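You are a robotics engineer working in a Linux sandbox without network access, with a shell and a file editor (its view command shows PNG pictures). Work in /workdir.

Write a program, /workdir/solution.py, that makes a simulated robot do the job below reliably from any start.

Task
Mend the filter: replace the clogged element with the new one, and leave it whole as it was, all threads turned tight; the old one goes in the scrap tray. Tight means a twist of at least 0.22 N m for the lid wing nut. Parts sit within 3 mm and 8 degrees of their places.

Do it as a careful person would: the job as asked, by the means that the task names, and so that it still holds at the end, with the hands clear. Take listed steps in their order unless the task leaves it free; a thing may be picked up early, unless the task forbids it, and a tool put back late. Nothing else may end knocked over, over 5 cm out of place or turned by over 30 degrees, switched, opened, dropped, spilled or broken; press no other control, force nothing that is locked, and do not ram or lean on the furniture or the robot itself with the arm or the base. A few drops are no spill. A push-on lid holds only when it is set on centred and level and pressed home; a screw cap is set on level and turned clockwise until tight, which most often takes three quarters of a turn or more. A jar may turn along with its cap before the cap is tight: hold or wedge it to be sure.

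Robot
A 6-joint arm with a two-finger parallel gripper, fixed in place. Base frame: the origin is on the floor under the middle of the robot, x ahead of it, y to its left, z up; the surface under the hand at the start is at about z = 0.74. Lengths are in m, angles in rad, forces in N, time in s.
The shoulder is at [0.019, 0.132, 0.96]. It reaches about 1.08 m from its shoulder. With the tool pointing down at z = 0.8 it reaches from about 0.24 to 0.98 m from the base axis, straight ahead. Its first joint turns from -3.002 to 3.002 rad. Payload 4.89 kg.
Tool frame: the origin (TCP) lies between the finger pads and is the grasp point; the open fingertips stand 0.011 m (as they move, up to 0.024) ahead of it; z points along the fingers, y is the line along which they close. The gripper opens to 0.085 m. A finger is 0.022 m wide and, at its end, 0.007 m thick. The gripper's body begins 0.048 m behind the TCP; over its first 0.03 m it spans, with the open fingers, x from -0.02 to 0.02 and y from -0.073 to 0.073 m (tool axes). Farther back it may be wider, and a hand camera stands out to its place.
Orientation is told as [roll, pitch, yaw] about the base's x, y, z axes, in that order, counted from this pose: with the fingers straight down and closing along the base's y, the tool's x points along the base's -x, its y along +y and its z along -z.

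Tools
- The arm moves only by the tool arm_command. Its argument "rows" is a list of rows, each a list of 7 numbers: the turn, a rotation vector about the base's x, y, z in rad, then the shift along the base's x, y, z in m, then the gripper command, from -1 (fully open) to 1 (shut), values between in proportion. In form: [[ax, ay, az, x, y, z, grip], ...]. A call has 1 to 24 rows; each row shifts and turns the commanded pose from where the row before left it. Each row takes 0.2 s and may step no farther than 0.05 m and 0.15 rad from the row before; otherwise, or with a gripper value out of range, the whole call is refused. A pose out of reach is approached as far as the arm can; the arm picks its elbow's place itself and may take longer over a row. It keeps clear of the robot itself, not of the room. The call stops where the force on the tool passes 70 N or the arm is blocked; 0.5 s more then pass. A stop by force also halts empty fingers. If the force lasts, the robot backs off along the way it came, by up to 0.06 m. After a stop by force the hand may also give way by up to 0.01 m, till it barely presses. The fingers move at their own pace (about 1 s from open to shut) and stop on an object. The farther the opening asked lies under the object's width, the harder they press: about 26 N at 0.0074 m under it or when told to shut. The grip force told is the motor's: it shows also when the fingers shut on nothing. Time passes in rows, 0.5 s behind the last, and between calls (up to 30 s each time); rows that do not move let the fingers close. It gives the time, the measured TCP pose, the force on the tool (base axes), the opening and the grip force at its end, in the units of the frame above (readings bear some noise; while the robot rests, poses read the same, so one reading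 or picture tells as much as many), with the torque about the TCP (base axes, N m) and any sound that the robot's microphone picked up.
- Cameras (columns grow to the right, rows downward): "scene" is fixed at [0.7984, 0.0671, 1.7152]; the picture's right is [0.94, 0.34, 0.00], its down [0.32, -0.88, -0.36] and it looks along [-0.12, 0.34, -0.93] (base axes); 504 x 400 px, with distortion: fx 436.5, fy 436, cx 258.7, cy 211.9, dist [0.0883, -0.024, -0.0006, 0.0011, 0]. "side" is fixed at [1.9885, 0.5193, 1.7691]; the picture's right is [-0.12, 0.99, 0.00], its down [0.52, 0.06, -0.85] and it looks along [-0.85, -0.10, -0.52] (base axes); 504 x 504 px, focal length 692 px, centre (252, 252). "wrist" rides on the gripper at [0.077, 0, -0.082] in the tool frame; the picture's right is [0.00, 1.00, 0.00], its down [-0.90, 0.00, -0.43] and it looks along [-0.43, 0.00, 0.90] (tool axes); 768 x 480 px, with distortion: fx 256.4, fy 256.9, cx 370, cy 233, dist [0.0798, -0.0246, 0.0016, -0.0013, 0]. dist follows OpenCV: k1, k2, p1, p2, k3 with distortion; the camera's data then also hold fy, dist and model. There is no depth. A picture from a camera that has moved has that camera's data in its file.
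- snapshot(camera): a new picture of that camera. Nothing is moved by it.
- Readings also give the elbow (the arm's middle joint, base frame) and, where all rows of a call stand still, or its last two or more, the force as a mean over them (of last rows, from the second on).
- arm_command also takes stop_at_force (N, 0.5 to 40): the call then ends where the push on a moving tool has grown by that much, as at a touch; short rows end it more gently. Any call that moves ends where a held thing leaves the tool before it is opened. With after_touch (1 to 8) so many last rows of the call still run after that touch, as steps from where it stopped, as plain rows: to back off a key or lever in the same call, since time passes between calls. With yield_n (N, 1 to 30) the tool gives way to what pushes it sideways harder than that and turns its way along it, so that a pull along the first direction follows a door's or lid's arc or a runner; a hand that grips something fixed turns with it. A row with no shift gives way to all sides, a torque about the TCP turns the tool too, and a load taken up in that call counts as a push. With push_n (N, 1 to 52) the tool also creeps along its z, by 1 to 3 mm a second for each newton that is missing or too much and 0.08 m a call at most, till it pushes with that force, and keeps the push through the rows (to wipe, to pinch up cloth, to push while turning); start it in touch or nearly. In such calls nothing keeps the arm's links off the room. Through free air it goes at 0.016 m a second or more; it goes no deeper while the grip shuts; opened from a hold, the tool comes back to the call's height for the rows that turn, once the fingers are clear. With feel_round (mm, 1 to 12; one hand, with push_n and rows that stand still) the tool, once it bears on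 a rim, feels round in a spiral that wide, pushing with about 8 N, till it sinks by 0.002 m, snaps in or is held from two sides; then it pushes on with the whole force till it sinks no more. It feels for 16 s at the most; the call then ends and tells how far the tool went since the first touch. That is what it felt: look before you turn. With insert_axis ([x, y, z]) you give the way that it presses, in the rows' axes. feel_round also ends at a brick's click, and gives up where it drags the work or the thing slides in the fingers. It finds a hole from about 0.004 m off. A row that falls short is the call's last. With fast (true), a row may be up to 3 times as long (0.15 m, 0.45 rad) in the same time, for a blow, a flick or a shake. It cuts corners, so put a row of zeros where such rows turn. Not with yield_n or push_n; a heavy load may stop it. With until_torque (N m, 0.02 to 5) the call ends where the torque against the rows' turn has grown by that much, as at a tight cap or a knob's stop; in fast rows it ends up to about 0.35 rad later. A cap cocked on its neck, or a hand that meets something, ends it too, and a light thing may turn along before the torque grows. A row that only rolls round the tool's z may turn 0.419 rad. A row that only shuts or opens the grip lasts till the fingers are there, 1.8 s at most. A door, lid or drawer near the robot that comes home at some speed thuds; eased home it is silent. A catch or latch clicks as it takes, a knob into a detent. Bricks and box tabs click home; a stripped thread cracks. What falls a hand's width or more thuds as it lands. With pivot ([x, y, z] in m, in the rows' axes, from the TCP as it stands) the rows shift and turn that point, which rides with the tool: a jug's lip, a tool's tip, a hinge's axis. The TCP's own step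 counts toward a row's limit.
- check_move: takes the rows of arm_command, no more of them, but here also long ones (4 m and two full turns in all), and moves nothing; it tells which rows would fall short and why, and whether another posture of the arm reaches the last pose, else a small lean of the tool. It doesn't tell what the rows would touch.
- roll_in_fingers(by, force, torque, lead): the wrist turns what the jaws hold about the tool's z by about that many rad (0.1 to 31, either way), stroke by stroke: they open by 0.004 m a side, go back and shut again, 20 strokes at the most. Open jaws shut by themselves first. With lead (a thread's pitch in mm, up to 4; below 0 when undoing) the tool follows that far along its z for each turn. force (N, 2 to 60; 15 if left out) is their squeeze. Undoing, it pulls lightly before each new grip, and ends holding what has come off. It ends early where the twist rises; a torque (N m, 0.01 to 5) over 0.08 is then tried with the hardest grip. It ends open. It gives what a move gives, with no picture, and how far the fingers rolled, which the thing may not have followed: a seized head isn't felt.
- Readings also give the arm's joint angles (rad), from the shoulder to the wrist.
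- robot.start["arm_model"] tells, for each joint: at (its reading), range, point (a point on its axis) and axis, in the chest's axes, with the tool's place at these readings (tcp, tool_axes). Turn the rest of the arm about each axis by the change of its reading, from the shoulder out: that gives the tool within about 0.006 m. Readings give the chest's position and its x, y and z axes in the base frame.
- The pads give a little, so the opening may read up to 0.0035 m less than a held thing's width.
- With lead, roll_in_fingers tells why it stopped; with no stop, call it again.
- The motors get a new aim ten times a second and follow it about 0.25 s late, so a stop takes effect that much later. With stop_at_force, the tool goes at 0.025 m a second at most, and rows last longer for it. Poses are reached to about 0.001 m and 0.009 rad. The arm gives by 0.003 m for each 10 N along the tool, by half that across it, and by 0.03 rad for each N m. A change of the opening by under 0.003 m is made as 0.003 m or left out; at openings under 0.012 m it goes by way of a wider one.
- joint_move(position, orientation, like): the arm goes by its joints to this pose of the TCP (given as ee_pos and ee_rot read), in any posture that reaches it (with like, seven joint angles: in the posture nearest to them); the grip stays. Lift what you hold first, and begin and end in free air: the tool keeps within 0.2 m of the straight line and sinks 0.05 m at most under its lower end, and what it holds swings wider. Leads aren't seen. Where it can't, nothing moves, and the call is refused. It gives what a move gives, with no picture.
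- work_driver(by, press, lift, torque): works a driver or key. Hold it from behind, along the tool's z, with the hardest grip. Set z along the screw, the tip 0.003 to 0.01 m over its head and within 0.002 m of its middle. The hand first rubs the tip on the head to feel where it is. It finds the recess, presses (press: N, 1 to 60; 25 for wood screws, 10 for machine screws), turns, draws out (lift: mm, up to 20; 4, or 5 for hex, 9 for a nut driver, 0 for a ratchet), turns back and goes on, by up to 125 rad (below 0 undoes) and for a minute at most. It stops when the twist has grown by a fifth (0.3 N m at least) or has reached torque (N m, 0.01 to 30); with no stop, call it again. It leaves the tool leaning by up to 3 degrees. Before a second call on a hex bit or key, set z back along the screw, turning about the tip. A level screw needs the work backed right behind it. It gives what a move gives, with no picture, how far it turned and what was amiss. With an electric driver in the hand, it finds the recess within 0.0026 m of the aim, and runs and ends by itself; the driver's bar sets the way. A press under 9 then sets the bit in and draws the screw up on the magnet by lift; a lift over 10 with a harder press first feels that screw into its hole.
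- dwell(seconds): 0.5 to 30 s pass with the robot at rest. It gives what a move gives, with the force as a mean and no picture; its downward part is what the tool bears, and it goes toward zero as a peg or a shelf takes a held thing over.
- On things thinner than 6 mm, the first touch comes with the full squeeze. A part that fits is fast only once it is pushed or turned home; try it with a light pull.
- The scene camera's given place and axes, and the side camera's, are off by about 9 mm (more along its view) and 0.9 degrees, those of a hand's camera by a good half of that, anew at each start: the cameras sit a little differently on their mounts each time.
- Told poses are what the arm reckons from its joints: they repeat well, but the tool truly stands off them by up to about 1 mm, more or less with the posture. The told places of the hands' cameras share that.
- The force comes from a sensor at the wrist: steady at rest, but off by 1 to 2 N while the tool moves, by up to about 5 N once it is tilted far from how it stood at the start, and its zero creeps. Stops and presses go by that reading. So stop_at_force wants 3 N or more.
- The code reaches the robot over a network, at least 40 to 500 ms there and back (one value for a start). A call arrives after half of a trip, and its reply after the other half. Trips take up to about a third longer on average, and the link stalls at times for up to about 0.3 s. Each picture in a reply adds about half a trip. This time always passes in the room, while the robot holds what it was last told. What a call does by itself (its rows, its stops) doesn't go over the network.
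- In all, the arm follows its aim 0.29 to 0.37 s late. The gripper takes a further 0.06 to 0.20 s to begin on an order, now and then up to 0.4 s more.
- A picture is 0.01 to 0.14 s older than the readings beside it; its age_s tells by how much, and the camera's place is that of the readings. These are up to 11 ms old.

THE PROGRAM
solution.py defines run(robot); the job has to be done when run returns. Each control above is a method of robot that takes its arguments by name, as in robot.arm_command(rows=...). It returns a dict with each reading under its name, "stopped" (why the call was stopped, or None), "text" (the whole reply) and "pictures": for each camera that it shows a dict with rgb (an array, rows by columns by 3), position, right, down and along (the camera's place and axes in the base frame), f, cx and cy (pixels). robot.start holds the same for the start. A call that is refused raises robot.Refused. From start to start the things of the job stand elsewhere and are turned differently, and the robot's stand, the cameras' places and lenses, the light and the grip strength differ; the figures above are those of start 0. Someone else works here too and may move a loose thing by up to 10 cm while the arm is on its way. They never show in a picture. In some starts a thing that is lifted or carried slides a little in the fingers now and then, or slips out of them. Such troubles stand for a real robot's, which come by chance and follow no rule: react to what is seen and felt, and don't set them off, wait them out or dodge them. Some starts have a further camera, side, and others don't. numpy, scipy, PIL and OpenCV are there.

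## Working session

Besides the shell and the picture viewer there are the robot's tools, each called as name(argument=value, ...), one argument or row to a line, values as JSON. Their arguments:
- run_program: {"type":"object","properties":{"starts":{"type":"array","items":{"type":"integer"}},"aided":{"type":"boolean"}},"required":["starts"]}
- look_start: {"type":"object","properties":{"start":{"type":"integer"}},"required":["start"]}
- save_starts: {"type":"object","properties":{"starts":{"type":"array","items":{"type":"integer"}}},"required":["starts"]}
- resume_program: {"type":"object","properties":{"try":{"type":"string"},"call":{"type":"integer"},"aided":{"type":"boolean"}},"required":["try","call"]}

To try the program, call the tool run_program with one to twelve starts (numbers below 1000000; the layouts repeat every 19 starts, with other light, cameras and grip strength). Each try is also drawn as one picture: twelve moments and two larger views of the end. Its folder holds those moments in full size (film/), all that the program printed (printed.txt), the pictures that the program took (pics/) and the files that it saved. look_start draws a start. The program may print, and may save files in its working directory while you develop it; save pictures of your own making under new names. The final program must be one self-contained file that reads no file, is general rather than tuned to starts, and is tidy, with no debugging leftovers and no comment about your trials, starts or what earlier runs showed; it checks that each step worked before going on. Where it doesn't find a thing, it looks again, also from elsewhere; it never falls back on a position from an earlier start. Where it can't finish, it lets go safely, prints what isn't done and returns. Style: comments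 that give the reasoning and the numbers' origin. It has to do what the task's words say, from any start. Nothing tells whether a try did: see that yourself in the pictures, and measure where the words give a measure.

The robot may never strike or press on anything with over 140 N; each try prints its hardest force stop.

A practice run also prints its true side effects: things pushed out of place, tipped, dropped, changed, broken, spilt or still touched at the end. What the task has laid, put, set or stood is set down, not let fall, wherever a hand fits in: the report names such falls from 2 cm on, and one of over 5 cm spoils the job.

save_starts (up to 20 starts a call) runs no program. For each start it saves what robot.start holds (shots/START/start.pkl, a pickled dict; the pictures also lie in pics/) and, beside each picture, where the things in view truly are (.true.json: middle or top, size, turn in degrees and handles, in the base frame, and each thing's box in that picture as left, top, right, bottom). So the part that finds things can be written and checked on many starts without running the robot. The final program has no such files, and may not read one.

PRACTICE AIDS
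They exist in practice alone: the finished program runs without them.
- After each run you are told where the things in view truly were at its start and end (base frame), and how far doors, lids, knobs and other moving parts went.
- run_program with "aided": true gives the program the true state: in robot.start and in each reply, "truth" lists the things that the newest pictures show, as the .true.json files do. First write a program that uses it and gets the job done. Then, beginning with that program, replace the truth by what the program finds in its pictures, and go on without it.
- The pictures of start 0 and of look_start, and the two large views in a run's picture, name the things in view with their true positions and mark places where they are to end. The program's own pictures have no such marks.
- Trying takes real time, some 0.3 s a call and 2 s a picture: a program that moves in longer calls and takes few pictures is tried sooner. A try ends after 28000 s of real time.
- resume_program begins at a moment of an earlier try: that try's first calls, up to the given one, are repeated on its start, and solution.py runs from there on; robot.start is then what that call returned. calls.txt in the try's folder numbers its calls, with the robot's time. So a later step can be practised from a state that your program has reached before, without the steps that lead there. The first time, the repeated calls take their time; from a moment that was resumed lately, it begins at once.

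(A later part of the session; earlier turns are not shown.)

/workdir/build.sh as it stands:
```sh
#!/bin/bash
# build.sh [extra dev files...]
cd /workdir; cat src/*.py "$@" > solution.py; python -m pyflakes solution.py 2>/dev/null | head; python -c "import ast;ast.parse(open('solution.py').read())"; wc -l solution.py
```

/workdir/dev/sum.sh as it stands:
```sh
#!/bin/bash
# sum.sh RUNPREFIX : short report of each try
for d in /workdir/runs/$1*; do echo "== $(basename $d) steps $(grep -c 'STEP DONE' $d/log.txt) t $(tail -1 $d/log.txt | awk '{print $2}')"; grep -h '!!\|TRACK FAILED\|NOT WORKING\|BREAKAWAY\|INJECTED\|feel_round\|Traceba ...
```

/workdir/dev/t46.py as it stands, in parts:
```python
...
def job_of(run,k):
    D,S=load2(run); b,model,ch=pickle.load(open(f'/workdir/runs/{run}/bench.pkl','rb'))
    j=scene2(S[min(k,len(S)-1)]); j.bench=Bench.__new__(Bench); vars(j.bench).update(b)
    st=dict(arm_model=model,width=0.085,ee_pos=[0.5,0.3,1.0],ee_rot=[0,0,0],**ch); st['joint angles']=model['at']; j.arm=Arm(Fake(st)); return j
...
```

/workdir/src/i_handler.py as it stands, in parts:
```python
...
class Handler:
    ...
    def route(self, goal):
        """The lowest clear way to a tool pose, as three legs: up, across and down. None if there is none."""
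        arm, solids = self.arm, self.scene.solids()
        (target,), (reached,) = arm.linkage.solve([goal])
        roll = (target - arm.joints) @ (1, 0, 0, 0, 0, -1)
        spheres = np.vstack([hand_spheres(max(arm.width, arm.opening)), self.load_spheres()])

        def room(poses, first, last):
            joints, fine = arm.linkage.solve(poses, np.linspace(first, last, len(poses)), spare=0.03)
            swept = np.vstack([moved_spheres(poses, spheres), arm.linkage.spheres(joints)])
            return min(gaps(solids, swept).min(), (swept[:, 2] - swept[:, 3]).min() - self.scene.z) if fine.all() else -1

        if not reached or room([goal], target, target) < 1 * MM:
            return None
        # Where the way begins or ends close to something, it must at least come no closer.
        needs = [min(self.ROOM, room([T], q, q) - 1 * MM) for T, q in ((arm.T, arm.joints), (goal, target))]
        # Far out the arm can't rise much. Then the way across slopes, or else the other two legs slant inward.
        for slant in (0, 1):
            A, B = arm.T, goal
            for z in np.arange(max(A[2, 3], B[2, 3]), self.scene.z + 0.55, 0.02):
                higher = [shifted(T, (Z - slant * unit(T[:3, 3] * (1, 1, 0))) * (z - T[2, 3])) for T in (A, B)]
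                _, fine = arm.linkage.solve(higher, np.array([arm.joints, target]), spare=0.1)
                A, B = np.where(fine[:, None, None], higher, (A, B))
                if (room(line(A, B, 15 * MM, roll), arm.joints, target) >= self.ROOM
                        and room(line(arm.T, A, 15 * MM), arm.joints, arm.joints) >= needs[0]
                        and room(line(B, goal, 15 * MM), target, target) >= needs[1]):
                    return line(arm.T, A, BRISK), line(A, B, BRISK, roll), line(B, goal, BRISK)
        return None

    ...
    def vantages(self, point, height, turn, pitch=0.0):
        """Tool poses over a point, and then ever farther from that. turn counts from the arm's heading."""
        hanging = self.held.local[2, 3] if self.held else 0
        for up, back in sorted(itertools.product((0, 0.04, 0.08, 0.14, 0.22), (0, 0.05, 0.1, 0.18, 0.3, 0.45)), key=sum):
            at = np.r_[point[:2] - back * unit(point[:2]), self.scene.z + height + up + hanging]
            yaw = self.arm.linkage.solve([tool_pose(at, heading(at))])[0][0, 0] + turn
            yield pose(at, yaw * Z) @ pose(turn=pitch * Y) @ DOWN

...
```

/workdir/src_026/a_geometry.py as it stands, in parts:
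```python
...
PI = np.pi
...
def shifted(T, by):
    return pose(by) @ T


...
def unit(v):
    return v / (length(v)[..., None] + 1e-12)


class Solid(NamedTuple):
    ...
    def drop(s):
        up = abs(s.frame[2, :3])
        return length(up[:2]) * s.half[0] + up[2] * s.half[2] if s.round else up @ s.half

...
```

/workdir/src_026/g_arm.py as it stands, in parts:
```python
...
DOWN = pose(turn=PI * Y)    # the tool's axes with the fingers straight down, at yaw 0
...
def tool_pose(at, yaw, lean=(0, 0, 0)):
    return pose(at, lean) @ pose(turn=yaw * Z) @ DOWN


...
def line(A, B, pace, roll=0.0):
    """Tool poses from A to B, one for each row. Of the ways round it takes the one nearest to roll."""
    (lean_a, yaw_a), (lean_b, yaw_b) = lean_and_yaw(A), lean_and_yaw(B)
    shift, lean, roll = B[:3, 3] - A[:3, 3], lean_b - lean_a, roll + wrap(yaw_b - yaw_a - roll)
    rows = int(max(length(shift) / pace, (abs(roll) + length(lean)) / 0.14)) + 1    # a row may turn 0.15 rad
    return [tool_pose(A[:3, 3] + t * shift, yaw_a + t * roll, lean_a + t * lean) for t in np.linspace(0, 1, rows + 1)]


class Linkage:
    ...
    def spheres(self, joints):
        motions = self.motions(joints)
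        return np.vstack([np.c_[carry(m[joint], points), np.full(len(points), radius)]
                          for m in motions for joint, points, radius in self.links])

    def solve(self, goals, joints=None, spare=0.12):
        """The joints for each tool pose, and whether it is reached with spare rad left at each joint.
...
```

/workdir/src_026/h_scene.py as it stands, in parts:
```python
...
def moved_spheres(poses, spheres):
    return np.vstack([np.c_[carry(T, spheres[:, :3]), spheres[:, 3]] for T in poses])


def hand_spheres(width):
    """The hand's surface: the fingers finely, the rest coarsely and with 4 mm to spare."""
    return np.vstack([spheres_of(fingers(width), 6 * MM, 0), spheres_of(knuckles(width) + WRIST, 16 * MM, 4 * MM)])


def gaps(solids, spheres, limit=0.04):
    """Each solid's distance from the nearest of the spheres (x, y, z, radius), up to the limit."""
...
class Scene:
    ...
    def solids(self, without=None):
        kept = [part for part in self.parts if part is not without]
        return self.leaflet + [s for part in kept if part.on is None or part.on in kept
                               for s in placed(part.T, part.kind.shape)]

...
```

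```bash
cd /workdir && grep -n -B4 -A32 'TOPPLE wing' runs/027_start1013/log.txt | cut -c1-200 | head -60; ls runs/027_start1013; sed -n 258,266p runs/027_start1013/calls.txt | cut -c1-300; cat dev/t46.py
```

```text
342-256  539    . 2 d [ 0.  0. 20.] r 0.00  -> [688.9 391.8 825.3] w 16.7 F [ 0.  -0.1 -0.6] Mz -0.01 q6 2.23
343-257  545    . 24 d [-23.9  17.7   0. ] r 2.19  -> [664.8 408.2 825.1] w 16.7 F [ 0.7 -0.3 -1.4] Mz -0.04 q6 -0.49
344-258  547    . 7 d [-6.   4.4  0. ] r 0.38  -> [658.7 412.2 825.5] w 16.7 F [ 0.3  0.  -1.9] Mz -0.07 q6 -1.21
345-259  548    . 2 d [  0.    0.  -33.8] r 0.00  -> [658.7 412.1 791.7] w 16.7 F [ 0.7  0.  -1.9] Mz -0.03 q6 -1.21
346:259  548  TOPPLE wing nut
347-260  550    . 1 d [0. 0. 0.] r 0.00  -> [658.8 412.2 791.7] w 59.6 F [ 0.6  0.1 -1.5] Mz -0.02 q6 -1.21
348-261  552    . 3 d [23.7 -9.  16.1] r 0.00  -> [682.3 403.2 807.6] w 59.6 F [ 0.5  0.3 -1.8] Mz -0.02 q6 -1.22
349-261  552  > recover
350-261  552   > withdraw
351-262  553      . 1 d [0. 0. 0.] r 0.00  -> [682.3 403.2 807.5] w 36.7 F [ 1.  -0.1 -1.9] Mz -0.04 q6 -1.22
352-263  555      . 2 d [0. 0. 0.] r 0.00  -> [682.3 403.2 807.6] w 36.7 F [ 0.8  0.  -2. ] Mz -0.05 q6 -1.22
353-263  555   > find wing nut
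354-263  555    !! Unfinished the wing nut is nowhere to be seen
355-263  555  CYCLE FAILED wing nut the wing nut is nowhere to be seen
356-263  555  > withdraw
357-264  586     . 1 d [0. 0. 0.] r 0.00  -> [682.3 403.2 807.5] w 36.7 F [ 0.9  0.1 -1.9] Mz -0.02 q6 -1.22
358-265  587     . 2 d [0. 0. 0.] r 0.00  -> [682.3 403.2 807.5] w 36.7 F [ 0.7  0.1 -2. ] Mz -0.03 q6 -1.22
359-265  587  STEP DONE 8
360-265  587  > fetch spring
361-265  587   > pick spring
362-265  587    > reach spring
363-265  587     grip working width 21 opening 41 lean 0 cpu 0.2
364-265  587     !! Setback there is no clear way for the arm
365-265  587  CYCLE FAILED spring there is no clear way for the arm
366-265  587  > withdraw
367-266  594     . 1 d [0. 0. 0.] r 0.00  -> [682.3 403.2 807.5] w 40.9 F [ 0.7  0.1 -1.8] Mz -0.03 q6 -1.22
368-267  596     . 2 d [0. 0. 0.] r 0.00  -> [682.3 403.2 807.6] w 40.9 F [ 0.8  0.1 -1.9] Mz -0.03 q6 -1.22
369-267  596  STEP DONE 9
370-267  596  > fetch wing nut
371-267  596   > pick wing nut
372-267  596    > reach wing nut
373-267  596     grip working width 16 opening 37 lean 0 cpu 0.0
374-267  596     !! Setback there is no clear way for the arm
375-267  596  CYCLE FAILED wing nut there is no clear way for the arm
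376-267  596  > withdraw
377-268  603     . 1 d [0. 0. 0.] r 0.00  -> [682.3 403.2 807.5] w 36.7 F [ 0.9 -0.1 -1.8] Mz -0.04 q6 -1.22
378-269  604     . 2 d [0. 0. 0.] r 0.00  -> [682.3 403.2 807.5] w 36.7 F [ 0.8  0.  -1.9] Mz -0.04 q6 -1.22
bench.pkl
calls.txt
film
film.png
log.txt
meta.pkl
pics
printed.txt
solution.py
258 547.1 s arm_command
259 548.5 s arm_command
260 550.2 s arm_command
261 551.8 s arm_command
262 553.4 s arm_command
263 554.7 s arm_command
264 585.9 s arm_command
265 587.3 s arm_command
266 594.2 s arm_command
from new import *
import time
class Fake:
    def __init__(s,start): s.start=start
def job_of(run,k):
    D,S=load2(run); b,model,ch=pickle.load(open(f'/workdir/runs/{run}/bench.pkl','rb'))
    j=scene2(S[min(k,len(S)-1)]); j.bench=Bench.__new__(Bench); vars(j.bench).update(b)
    st=dict(arm_model=model,width=0.085,ee_pos=[0.5,0.3,1.0],ee_rot=[0,0,0],**ch); st['joint angles']=model['at']; j.arm=Arm(Fake(st)); return j
if __name__=='__main__':
  rng=np.random.default_rng(0); R={}; pts=[]
  for run in sys.argv[1:]:
    j=job_of(run,4); H=j.housing.T
    for name in('nut0','spring','new'):
        p=j.names[name]; T0=p.T; j.scene.drop(p)
        for i in range(14):
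            while True:
                rests=p.kind.rests(); up=i<5; T=rests[0] if up else rests[-1]
                T=pose(H[:3,3]+[*rng.normal(0,0.1,2),0],rng.uniform(0,7)*Z)@T
                if distance(j.scene.solids(),skin(placed(T,p.kind.shape),0.005)).min()>0 and j.bench.at(j.bench.inland,T[:3,3])>0.01: break
            j.scene.add(p,T); g=j.choose_grip(p,exact_grips(p)); t=time.time(); g=g or j.choose_grip(p,rough_grips(p,0)); R.setdefault((name,up),[]).append((g is not None,g is not None and g.exact,g is not None and g.raising,time.time()-t))
            if g is None: print(run,name,up,carry(inverse(H),p.middle)[:2]*1000,'r %.2f'%length(p.middle[:2]),'axis',(inverse(H)@T)[:2,2])
            j.scene.drop(p)
        j.scene.add(p,T0)
  for k,v in R.items(): print(k,len(v),np.mean(v,0))
  j=job_of('022_start1033',20); j.scene.add(j.new,pose((0.809,0.525,0.74),np.radians(-171)*Z)@j.new.kind.rests()[1])
```

```bash
cd /workdir && cat dev/new.py && cat > dev/t60.py <<'EOF'
from t46 import *
j=job_of('027_start1013',5)
j.scene.drop(j.nuts[0])
L=j.arm.linkage
z=-unit(np.array([23.7,-9,16.1])); lean=unit(np.cross(-Z,z))*np.arccos(-z[2])
best=None
for yaw in np.arange(0,2*PI,0.01):
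    T=tool_pose((0.6823,0.4032,0.8076),yaw,lean); (q,),(ok,)=L.solve([T],spare=0.03)
    if abs(q[5]+1.22)<0.006: best=T,q,ok
T,q,ok=best; print(q,ok,T[:3,1])
full=np.array(j.arm.reading['joint angles']); full[L.real]=q
j.arm.reading={'ee_pos':T[:3,3],'ee_rot':Rotation.from_matrix((T@DOWN)[:3,:3]).as_euler('xyz'),'joint angles':full,'width':0.0367}; j.arm.opening=0.0365
arm=j.arm; solids=j.scene.solids(); spheres=hand_spheres(0.0367)
def room(poses, first, last):
    joints, fine = arm.linkage.solve(poses, np.linspace(first, last, len(poses)), spare=0.03)
    swept = np.vstack([moved_spheres(poses, spheres), arm.linkage.spheres(joints)])
    return round(gaps(solids, swept).min(),4), round((swept[:, 2] - swept[:, 3]).min() - j.scene.z,4), fine.all(), joints[-1].round(2)
print(room([T],q,q))
for sl in (0,1):
  for dz in (0.02,0.05,0.1,0.2,0.3):
    A=shifted(T,(Z-sl*unit(T[:3,3]*(1,1,0)))*dz); print(sl,dz,room(line(T,A,0.015),q,q))
for g in list(j.vantages(np.array([0.65,0.41,0.74]),0.21,-2))[:4]: print(j.route(g) is not None)
EOF
cd dev && python t60.py
```

```text
from mod import *
import json
from PIL import Image
def load2(run):
    meta,states=pickle.load(open(f'/workdir/runs/{run}/meta.pkl','rb'))
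    P=sorted((p for p in glob.glob(f'/workdir/runs/{run}/pics/*.png') if '/000_' not in p),key=lambda p:int(p.split('/')[-1].split('_')[0]))
    out=[]
    for p,e in zip(P,meta):
        e=dict(e); e['path']=p; e['tool']=tool_of(e); out.append(e)
    return out,states
def view2(e,mount):
    j=json.load(open(e['path'][:-4]+'.json')); j['rgb']=np.array(Image.open(e['path']).convert('RGB'))
    v=View(j,mount,placed(e['tool'],fingers(e['width'])+knuckles(e['width'])))
    if e['held']:
        k=[k for k in KINDS.values() if k.name==e['held'][0]][0]; v.hand+=placed(e['tool']@e['held'][1],k.shape)
    return v
def scene2(st):
    class J(Job):
        def __init__(s):
            s.scene=Scene(); s.bench=None; s.held=s.grip=s.vouched=None
            s.housing,s.lid,s.spring,s.old,s.new,s.tray=(Part(KINDS[n]) for n in('housing','lid','spring','old','new','tray')); s.nuts=[Part(KINDS['nut']) for _ in STUDS]
    j=J(); j.scene.z=st['z']; j.scene.leaflet=[Solid(*s) for s in st['leaflet']]
    j.names=dict(housing=j.housing,lid=j.lid,spring=j.spring,old=j.old,new=j.new,tray=j.tray,nut0=j.nuts[0],nut1=j.nuts[1])
    for k,p in j.names.items(): j.scene.add(p,st['parts'][k][0],j.housing if st['parts'][k][1] else None)
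    return j
[ 0.23  1.36  0.28  0.73  1.08 -1.22] True [-0.5   0.19  0.84]
(np.float64(0.0023), np.float64(0.028), np.True_, array([ 0.23,  1.36,  0.28,  0.73,  1.08, -1.22]))
0 0.02 (np.float64(0.0023), np.float64(0.028), np.True_, array([ 0.23,  1.35,  0.25,  0.69,  1.08, -1.22]))
0 0.05 (np.float64(0.0023), np.float64(0.028), np.True_, array([ 0.23,  1.36,  0.17,  0.61,  1.08, -1.22]))
0 0.1 (np.float64(0.0023), np.float64(0.028), np.False_, array([ 0.23,  1.4 , -0.05,  0.44,  1.08, -1.22]))
0 0.2 (np.float64(0.0023), np.float64(0.028), np.False_, array([ 0.23,  1.43, -0.35,  0.17,  1.08, -1.22]))
0 0.3 (np.float64(0.0023), np.float64(0.028), np.False_, array([ 0.23,  1.33, -0.37,  0.05,  1.08, -1.22]))
1 0.02 (np.float64(-0.001), np.float64(0.028), np.True_, array([ 0.23,  1.23,  0.51,  0.82,  1.08, -1.23]))
1 0.05 (np.float64(-0.001), np.float64(0.028), np.True_, array([ 0.21,  1.09,  0.72,  0.88,  1.09, -1.24]))
1 0.1 (np.float64(-0.006), np.float64(0.028), np.True_, array([ 0.19,  0.89,  0.96,  0.92,  1.11, -1.25]))
1 0.2 (np.float64(-0.0049), np.float64(0.028), np.True_, array([ 0.14,  0.57,  1.26,  0.88,  1.15, -1.28]))
1 0.3 (np.float64(-0.0048), np.float64(0.028), np.True_, array([ 0.08,  0.29,  1.41,  0.74,  1.2 , -1.32]))
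False
False
False
False
```

```bash
cd /workdir && sed -i 's/for slant in (0, 1):/for slant in (0, 0.3, 1):/' src/i_handler.py && cd dev && sed -i 's/for sl in (0,1)/for sl in (0.3,)/' t60.py && python t60.py && cd .. && ./build.sh dev/tail.py
```

```text
[ 0.23  1.36  0.28  0.73  1.08 -1.22] True [-0.5   0.19  0.84]
(np.float64(0.0023), np.float64(0.028), np.True_, array([ 0.23,  1.36,  0.28,  0.73,  1.08, -1.22]))
0.3 0.02 (np.float64(0.0023), np.float64(0.028), np.True_, array([ 0.23,  1.31,  0.35,  0.74,  1.08, -1.23]))
0.3 0.05 (np.float64(0.0023), np.float64(0.028), np.True_, array([ 0.23,  1.24,  0.42,  0.74,  1.08, -1.23]))
0.3 0.1 (np.float64(0.0023), np.float64(0.028), np.True_, array([ 0.22,  1.14,  0.49,  0.71,  1.09, -1.23]))
0.3 0.2 (np.float64(0.0023), np.float64(0.028), np.True_, array([ 0.21,  0.99,  0.51,  0.58,  1.09, -1.24]))
0.3 0.3 (np.float64(0.0023), np.float64(0.028), np.True_, array([ 0.2 ,  0.92,  0.39,  0.38,  1.1 , -1.25]))
True
True
True
True
1864 solution.py
```

run_program(
  starts=[2000,2001,2002,2003,2004,2005,2006,2007,2008,2009,2010,2011],
)

```text
start 2000: the program ran to its end; ended at 773 s after 425 calls; force stops 0; side effects: none; picture: runs/028_start2000/film.png
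truly, at the start (base frame, m): new element middle [0.815, 0.541, 0.796], turned 50.0 degrees; filter lid middle [0.659, 0.362, 0.869], turned 45.0 degrees; lid wing nut middle [0.618, 0.321, 0.886], turned 45.0 degrees; lid wing nut middle [0.7, 0.403, 0.886], turned 45.0 degrees; scrap top [0.645, 0.15, 0.744], turned 45.0 degrees; scrap tray middle [0.645, 0.15, 0.757], turned 45.0 degrees
truly, at the end (base frame, m): new element middle [0.658, 0.363, 0.808], turned 23.0 degrees; filter lid middle [0.659, 0.362, 0.869], turned 45.0 degrees; lid wing nut middle [0.617, 0.322, 0.886], turned -136.0 degrees; lid wing nut middle [0.7, 0.403, 0.886], turned 42.0 degrees; clogged element middle [0.643, 0.15, 0.8], turned 30.0 degrees; scrap top [0.645, 0.15, 0.744], turned 45.0 degrees; filter housing middle [0.656, 0.365, 0.815], turned 45.0 degrees; return filter leaflet middle [0.505, 0.474, 0.873], turned 46.0 degrees; scrap tray middle [0.645, 0.15, 0.757], turned 45.0 degrees
The filter is mended.

start 2001: the program ran to its end; ended at 830 s after 406 calls; force stops 0; side effects: none; picture: runs/028_start2001/film.png
truly, at the start (base frame, m): new element middle [0.69, 0.247, 0.796], turned 44.0 degrees; filter lid middle [0.588, 0.291, 0.869], turned 45.0 degrees; lid wing nut middle [0.547, 0.25, 0.886], turned 45.0 degrees; lid wing nut middle [0.629, 0.332, 0.886], turned 45.0 degrees; scrap top [0.574, 0.079, 0.744], turned 45.0 degrees; return filter leaflet middle [0.509, 0.489, 0.873], turned 51.0 degrees
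truly, at the end (base frame, m): new element middle [0.587, 0.292, 0.808], turned 46.0 degrees; filter lid middle [0.588, 0.291, 0.869], turned 45.0 degrees; lid wing nut middle [0.547, 0.25, 0.886], turned 47.0 degrees; lid wing nut middle [0.629, 0.332, 0.886], turned 45.0 degrees; clogged element middle [0.572, 0.078, 0.8], turned 0.0 degrees; scrap top [0.574, 0.079, 0.744], turned 45.0 degrees; filter housing middle [0.586, 0.294, 0.815], turned 45.0 degrees; return filter leaflet middle [0.509, 0.489, 0.873], turned 51.0 degrees; scrap tray middle [0.574, 0.079, 0.757], turned 45.0 degrees
The filter is mended.

start 2002: the program ran to its end; ended at 806 s after 430 calls; force stops 0; side effects: none; picture: runs/028_start2002/film.png
truly, at the start (base frame, m): new element middle [0.621, 0.489, 0.796], turned -14.0 degrees; filter lid middle [0.518, 0.362, 0.869], turned 45.0 degrees; lid wing nut middle [0.477, 0.321, 0.886], turned 45.0 degrees; lid wing nut middle [0.559, 0.403, 0.886], turned 45.0 degrees; scrap top [0.503, 0.15, 0.744], turned 45.0 degrees; return filter leaflet middle [0.298, 0.544, 0.873], turned 29.0 degrees; filter housing middle [0.515, 0.364, 0.815], turned 45.0 degrees
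truly, at the end (base frame, m): new element middle [0.518, 0.363, 0.808], turned -12.0 degrees; filter lid middle [0.518, 0.362, 0.869], turned 45.0 degrees; lid wing nut middle [0.477, 0.321, 0.886], turned -135.0 degrees; lid wing nut middle [0.559, 0.403, 0.886], turned -3.0 degrees; clogged element middle [0.504, 0.15, 0.8], turned 30.0 degrees; scrap top [0.503, 0.15, 0.744], turned 45.0 degrees; filter housing middle [0.516, 0.364, 0.815], turned 45.0 degrees; scrap tray middle [0.503, 0.15, 0.757], turned 45.0 degrees; return filter leaflet middle [0.298, 0.544, 0.873], turned 29.0 degrees
The filter is mended.

start 2003: the program ran to its end; ended at 935 s after 505 calls; force stops 0; side effects: none; picture: runs/028_start2003/film.png
truly, at the start (base frame, m): new element middle [0.751, 0.396, 0.796], turned 137.0 degrees; filter lid middle [0.518, 0.362, 0.869], turned 45.0 degrees; lid wing nut middle [0.477, 0.321, 0.886], turned 45.0 degrees; lid wing nut middle [0.559, 0.403, 0.886], turned 45.0 degrees; scrap top [0.503, 0.15, 0.744], turned 45.0 degrees; scrap tray middle [0.503, 0.15, 0.757], turned 45.0 degrees; filter housing middle [0.515, 0.364, 0.815], turned 45.0 degrees
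truly, at the end (base frame, m): new element middle [0.518, 0.361, 0.808], turned 138.0 degrees; filter lid middle [0.518, 0.362, 0.869], turned 45.0 degrees; lid wing nut middle [0.477, 0.321, 0.886], turned 43.0 degrees; lid wing nut middle [0.559, 0.403, 0.886], turned 40.0 degrees; clogged element middle [0.504, 0.149, 0.8], turned 31.0 degrees; scrap top [0.503, 0.15, 0.744], turned 45.0 degrees; filter housing middle [0.516, 0.364, 0.815], turned 45.0 degrees; return filter leaflet middle [0.343, 0.548, 0.873], turned 42.0 degrees; scrap tray middle [0.503, 0.15, 0.757], turned 45.0 degrees
The filter is mended.

start 2004: the program ran to its end; ended at 841 s after 406 calls; force stops 0; side effects: none; picture: runs/028_start2004/film.png
truly, at the start (base frame, m): new element middle [0.606, 0.436, 0.796], turned -157.0 degrees; filter lid middle [0.482, 0.327, 0.869], turned 45.0 degrees; lid wing nut middle [0.441, 0.286, 0.886], turned 45.0 degrees; lid wing nut middle [0.523, 0.368, 0.886], turned 45.0 degrees; scrap top [0.468, 0.115, 0.744], turned 45.0 degrees; return filter leaflet middle [0.296, 0.524, 0.873], turned 28.0 degrees; filter housing middle [0.48, 0.329, 0.815], turned 45.0 degrees
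truly, at the end (base frame, m): new element middle [0.483, 0.326, 0.808], turned -154.0 degrees; filter lid middle [0.483, 0.326, 0.869], turned 45.0 degrees; lid wing nut middle [0.442, 0.285, 0.886], turned 43.0 degrees; lid wing nut middle [0.524, 0.367, 0.886], turned -138.0 degrees; clogged element middle [0.468, 0.115, 0.8], turned 30.0 degrees; scrap top [0.468, 0.115, 0.744], turned 45.0 degrees; filter housing middle [0.481, 0.328, 0.815], turned 45.0 degrees; scrap tray middle [0.468, 0.115, 0.757], turned 45.0 degrees; return filter leaflet middle [0.296, 0.524, 0.873], turned 28.0 degrees
The filter is mended.

start 2005: the program ran to its end; ended at 876 s after 409 calls; force stops 0; side effects: none; picture: runs/028_start2005/film.png
truly, at the start (base frame, m): new element middle [0.822, 0.444, 0.796], turned -141.0 degrees; filter lid middle [0.659, 0.291, 0.869], turned 45.0 degrees; lid wing nut middle [0.618, 0.25, 0.886], turned 45.0 degrees; lid wing nut middle [0.7, 0.332, 0.886], turned 45.0 degrees; scrap top [0.645, 0.079, 0.744], turned 45.0 degrees; return filter leaflet middle [0.427, 0.485, 0.873], turned 48.0 degrees; filter housing middle [0.657, 0.293, 0.815], turned 45.0 degrees
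truly, at the end (base frame, m): new element middle [0.66, 0.291, 0.808], turned -160.0 degrees; filter lid middle [0.659, 0.29, 0.869], turned 45.0 degrees; lid wing nut middle [0.619, 0.249, 0.886], turned 45.0 degrees; lid wing nut middle [0.7, 0.332, 0.886], turned 43.0 degrees; clogged element middle [0.644, 0.078, 0.8], turned 30.0 degrees; scrap top [0.645, 0.079, 0.744], turned 45.0 degrees; filter housing middle [0.657, 0.293, 0.815], turned 45.0 degrees; scrap tray middle [0.645, 0.079, 0.757], turned 45.0 degrees; return filter leaflet middle [0.427, 0.485, 0.873], turned 48.0 degrees
The filter is mended.

start 2006: the program ran to its end; ended at 1067 s after 526 calls; force stops 0; side effects: none; picture: runs/028_start2006/film.png
truly, at the start (base frame, m): new element middle [0.852, 0.268, 0.796], turned 72.0 degrees; filter lid middle [0.624, 0.256, 0.869], turned 45.0 degrees; lid wing nut middle [0.583, 0.215, 0.886], turned 45.0 degrees; lid wing nut middle [0.665, 0.297, 0.886], turned 45.0 degrees; scrap top [0.61, 0.044, 0.744], turned 45.0 degrees; scrap tray middle [0.61, 0.044, 0.757], turned 45.0 degrees
truly, at the end (base frame, m): new element middle [0.623, 0.255, 0.808], turned 90.0 degrees; filter lid middle [0.623, 0.256, 0.869], turned 45.0 degrees; lid wing nut middle [0.582, 0.215, 0.886], turned 42.0 degrees; lid wing nut middle [0.664, 0.296, 0.886], turned 29.0 degrees; clogged element middle [0.611, 0.044, 0.8], turned 11.0 degrees; scrap top [0.61, 0.044, 0.744], turned 45.0 degrees; filter housing middle [0.621, 0.258, 0.815], turned 45.0 degrees; return filter leaflet middle [0.445, 0.41, 0.873], turned 56.0 degrees; scrap tray middle [0.61, 0.044, 0.757], turned 45.0 degrees
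The filter is mended.

start 2007: the program ran to its end; ended at 817 s after 404 calls; force stops 0; side effects: none; picture: runs/028_start2007/film.png
truly, at the start (base frame, m): new element middle [0.851, 0.266, 0.796], turned 180.0 degrees; filter lid middle [0.694, 0.327, 0.869], turned 45.0 degrees; lid wing nut middle [0.653, 0.286, 0.886], turned 45.0 degrees; lid wing nut middle [0.735, 0.368, 0.886], turned 45.0 degrees; scrap top [0.68, 0.115, 0.744], turned 45.0 degrees; return filter leaflet middle [0.493, 0.514, 0.873], turned 33.0 degrees; filter housing middle [0.692, 0.329, 0.815], turned 45.0 degrees; scrap tray middle [0.68, 0.115, 0.757], turned 45.0 degrees
truly, at the end (base frame, m): new element middle [0.695, 0.326, 0.808], turned 180.0 degrees; filter lid middle [0.694, 0.326, 0.869], turned 45.0 degrees; lid wing nut middle [0.653, 0.286, 0.886], turned 46.0 degrees; lid wing nut middle [0.735, 0.368, 0.886], turned 45.0 degrees; clogged element middle [0.681, 0.114, 0.8], turned 30.0 degrees; scrap top [0.68, 0.115, 0.744], turned 45.0 degrees; filter housing middle [0.692, 0.329, 0.815], turned 45.0 degrees; scrap tray middle [0.68, 0.115, 0.757], turned 45.0 degrees; return filter leaflet middle [0.493, 0.514, 0.873], turned 33.0 degrees
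The filter is mended.

start 2008: the program ran to its end; ended at 800 s after 415 calls; force stops 0; side effects: none; picture: runs/028_start2008/film.png
truly, at the start (base frame, m): new element middle [0.548, 0.224, 0.796], turned -72.0 degrees; filter lid middle [0.624, 0.327, 0.869], turned 45.0 degrees; lid wing nut middle [0.583, 0.286, 0.886], turned 45.0 degrees; lid wing nut middle [0.665, 0.368, 0.886], turned 45.0 degrees; scrap top [0.61, 0.115, 0.744], turned 45.0 degrees; return filter leaflet middle [0.422, 0.513, 0.873], turned 25.0 degrees; filter housing middle [0.622, 0.329, 0.815], turned 45.0 degrees; scrap tray middle [0.61, 0.115, 0.757], turned 45.0 degrees
truly, at the end (base frame, m): new element middle [0.623, 0.326, 0.808], turned -73.0 degrees; filter lid middle [0.624, 0.327, 0.869], turned 45.0 degrees; lid wing nut middle [0.582, 0.286, 0.886], turned 42.0 degrees; lid wing nut middle [0.665, 0.367, 0.886], turned 36.0 degrees; clogged element middle [0.608, 0.113, 0.8], turned 30.0 degrees; scrap top [0.61, 0.115, 0.744], turned 45.0 degrees; filter housing middle [0.622, 0.329, 0.815], turned 44.0 degrees; scrap tray middle [0.61, 0.115, 0.757], turned 45.0 degrees; return filter leaflet middle [0.422, 0.513, 0.873], turned 25.0 degrees
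The filter is mended.

start 2009: the program ran to its end; ended at 859 s after 425 calls; force stops 0; side effects: none; picture: runs/028_start2009/film.png
truly, at the start (base frame, m): new element middle [0.676, 0.496, 0.796], turned 170.0 degrees; filter lid middle [0.588, 0.362, 0.869], turned 45.0 degrees; lid wing nut middle [0.547, 0.321, 0.886], turned 45.0 degrees; lid wing nut middle [0.629, 0.403, 0.886], turned 45.0 degrees; scrap top [0.574, 0.15, 0.744], turned 45.0 degrees; return filter leaflet middle [0.416, 0.513, 0.873], turned 52.0 degrees; filter housing middle [0.586, 0.364, 0.815], turned 45.0 degrees
truly, at the end (base frame, m): new element middle [0.587, 0.362, 0.808], turned 158.0 degrees; filter lid middle [0.588, 0.361, 0.869], turned 45.0 degrees; lid wing nut middle [0.546, 0.32, 0.886], turned -137.0 degrees; lid wing nut middle [0.629, 0.402, 0.886], turned -139.0 degrees; clogged element middle [0.574, 0.151, 0.8], turned 15.0 degrees; scrap top [0.574, 0.15, 0.744], turned 45.0 degrees; filter housing middle [0.585, 0.363, 0.815], turned 45.0 degrees; return filter leaflet middle [0.416, 0.513, 0.873], turned 52.0 degrees; scrap tray middle [0.574, 0.15, 0.757], turned 45.0 degrees
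The filter is mended.

start 2010: the program ran to its end; ended at 1004 s after 454 calls; force stops 0; side effects: none; picture: runs/028_start2010/film.png
truly, at the start (base frame, m): new element middle [0.672, 0.448, 0.796], turned 65.0 degrees; filter lid middle [0.588, 0.291, 0.869], turned 45.0 degrees; lid wing nut middle [0.547, 0.25, 0.886], turned 45.0 degrees; lid wing nut middle [0.629, 0.332, 0.886], turned 45.0 degrees; scrap top [0.574, 0.079, 0.744], turned 45.0 degrees; return filter leaflet middle [0.431, 0.479, 0.873], turned 46.0 degrees
truly, at the end (base frame, m): new element middle [0.588, 0.292, 0.808], turned 50.0 degrees; filter lid middle [0.589, 0.291, 0.869], turned 44.0 degrees; lid wing nut middle [0.547, 0.25, 0.886], turned 44.0 degrees; lid wing nut middle [0.629, 0.332, 0.886], turned 39.0 degrees; clogged element middle [0.574, 0.078, 0.8], turned 15.0 degrees; scrap top [0.574, 0.079, 0.744], turned 45.0 degrees; filter housing middle [0.586, 0.293, 0.815], turned 45.0 degrees; return filter leaflet middle [0.431, 0.479, 0.873], turned 46.0 degrees; scrap tray middle [0.574, 0.079, 0.757], turned 45.0 degrees
The filter is mended.

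start 2011: the program ran to its end; ended at 865 s after 422 calls; force stops 0; side effects: none; picture: runs/028_start2011/film.png
truly, at the start (base frame, m): new element middle [0.746, 0.23, 0.796], turned -158.0 degrees; filter lid middle [0.624, 0.256, 0.869], turned 45.0 degrees; lid wing nut middle [0.583, 0.215, 0.886], turned 45.0 degrees; lid wing nut middle [0.665, 0.297, 0.886], turned 45.0 degrees; scrap top [0.61, 0.044, 0.744], turned 45.0 degrees; scrap tray middle [0.61, 0.044, 0.757], turned 45.0 degrees
truly, at the end (base frame, m): new element middle [0.622, 0.257, 0.808], turned -145.0 degrees; filter lid middle [0.622, 0.257, 0.869], turned 45.0 degrees; lid wing nut middle [0.582, 0.216, 0.886], turned -135.0 degrees; lid wing nut middle [0.664, 0.298, 0.886], turned 41.0 degrees; clogged element middle [0.61, 0.043, 0.8], turned 15.0 degrees; scrap top [0.61, 0.044, 0.744], turned 45.0 degrees; filter housing middle [0.621, 0.259, 0.815], turned 45.0 degrees; return filter leaflet middle [0.469, 0.454, 0.873], turned 61.0 degrees; scrap tray middle [0.61, 0.044, 0.757], turned 45.0 degrees
The filter is mended.
```

```bash
cd /workdir && dev/sum.sh 028 200; for d in runs/028*; do echo -n "$(basename $d): "; grep -B1 -h '^.* \. 1 d \[0. 0. 0.\] r 0.00  -> .* w 3[67]' $d/log.txt | grep 'r -0.08' | sed 's/.*Mz \([-0-9.]*\).*/\1/' | tr '\n' ' '; echo; done
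```

```text
== 028_start2000 steps 11 t 773
214 402 inhand new element pic 35 s 0.65 [-0.3 0.3 -1.6] [ 0. -0.1 -0.4] NOT WORKING 
298 539  'feel_round': 3} Mz 0.00 q6 -0.67 : [-0.0002, -0.0002, -0.0081] stopped in row 3: it sank and bears again, or is held from two sides; 
== 028_start2001 steps 11 t 830
279 565  'feel_round': 3} Mz 0.02 q6 -0.73 : [-0.0007, -0.0007, -0.0086] stopped in row 3: it sank and bears again, or is held from two sides; 
== 028_start2002 steps 11 t 806
148 294 !! Setback a part slipped out of the fingers
150 296 > find wing nut
== 028_start2003 steps 11 t 935
193 375 !! Setback a part slipped out of the fingers
195 378 > find clogged element
272 504 TRACK FAILED lid 1 pic 53 s 0.04 c 0.00 moved [-0.4 0.5 -0. ] 3.2 
272 504 > find lid
293 545 !! Setback a part slipped out of the fingers
295 548 > find lid
320 592 !! Setback a part slipped out of the fingers
322 596 > find lid
354 656  'feel_round': 3} Mz 0.00 q6 -0.36 : [0.0003, 0.0003, -0.0188] stopped in row 3: it sank and bears again, or is held from two sides; 
== 028_start2004 steps 11 t 840
== 028_start2005 steps 11 t 875
283 603  'feel_round': 3} Mz 0.01 q6 -0.76 : [-0.0001, -0.0003, 0.0] stopped in row 3: it sank and bears again, or is held from two sides; 
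== 028_start2006 steps 11 t 1067
196 411 inhand clogged element pic 29 s 0.55 [1.4 0.3 0.4] [ 0.3 3.7 -1.5] NOT WORKING 
198 413 inhand clogged element pic 30 s 0.58 [ 0.1 0.3 -0. ] [ 0.1 0.2 -0.8] NOT WORKING 
275 559 !! Setback a part slipped out of the fingers
277 562 > find wing nut
299 606 > find wing nut
321 651 > find wing nut
343 696 > find wing nut
365 741 > find wing nut
== 028_start2007 steps 11 t 816
== 028_start2008 steps 11 t 800
== 028_start2009 steps 11 t 858
264 539  'feel_round': 3} Mz 0.01 q6 -0.38 : [-0.0007, -0.0006, -0.0051] stopped in row 3: it sank and bears again, or is held from two sides; 
346 704 inhand wing nut pic 60 s 0.62 [-0.9 -0.3 1.1] [-0.1 -1.8 0.3] NOT WORKING 
== 028_start2010 steps 11 t 1003
250 544 TRACK FAILED lid 1 pic 45 s 0.06 c 0.00 moved [ 0.9 -0.6 0. ] -4.7 
250 544 > find lid
270 591 !! Setback a part slipped out of the fingers
272 595 > find lid
== 028_start2011 steps 11 t 865
252 511 TRACK FAILED lid 1 pic 46 s 0.04 c 0.00 moved [ 1. -1.5 -0.1] -3.5 
252 511 > find lid
028_start2000: 0.46 0.48 
028_start2001: 0.45 
028_start2002: 0.51 0.48 
028_start2003: 0.55 0.50 
028_start2004: 0.49 0.49 
028_start2005: 0.47 0.50 
028_start2006: 0.54 0.51 
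028_start2007: 0.45 0.45 
028_start2008: 0.47 0.47 
028_start2009: 0.54 0.49 
028_start2010: 0.55 0.47 
028_start2011: 0.51 0.50 
```

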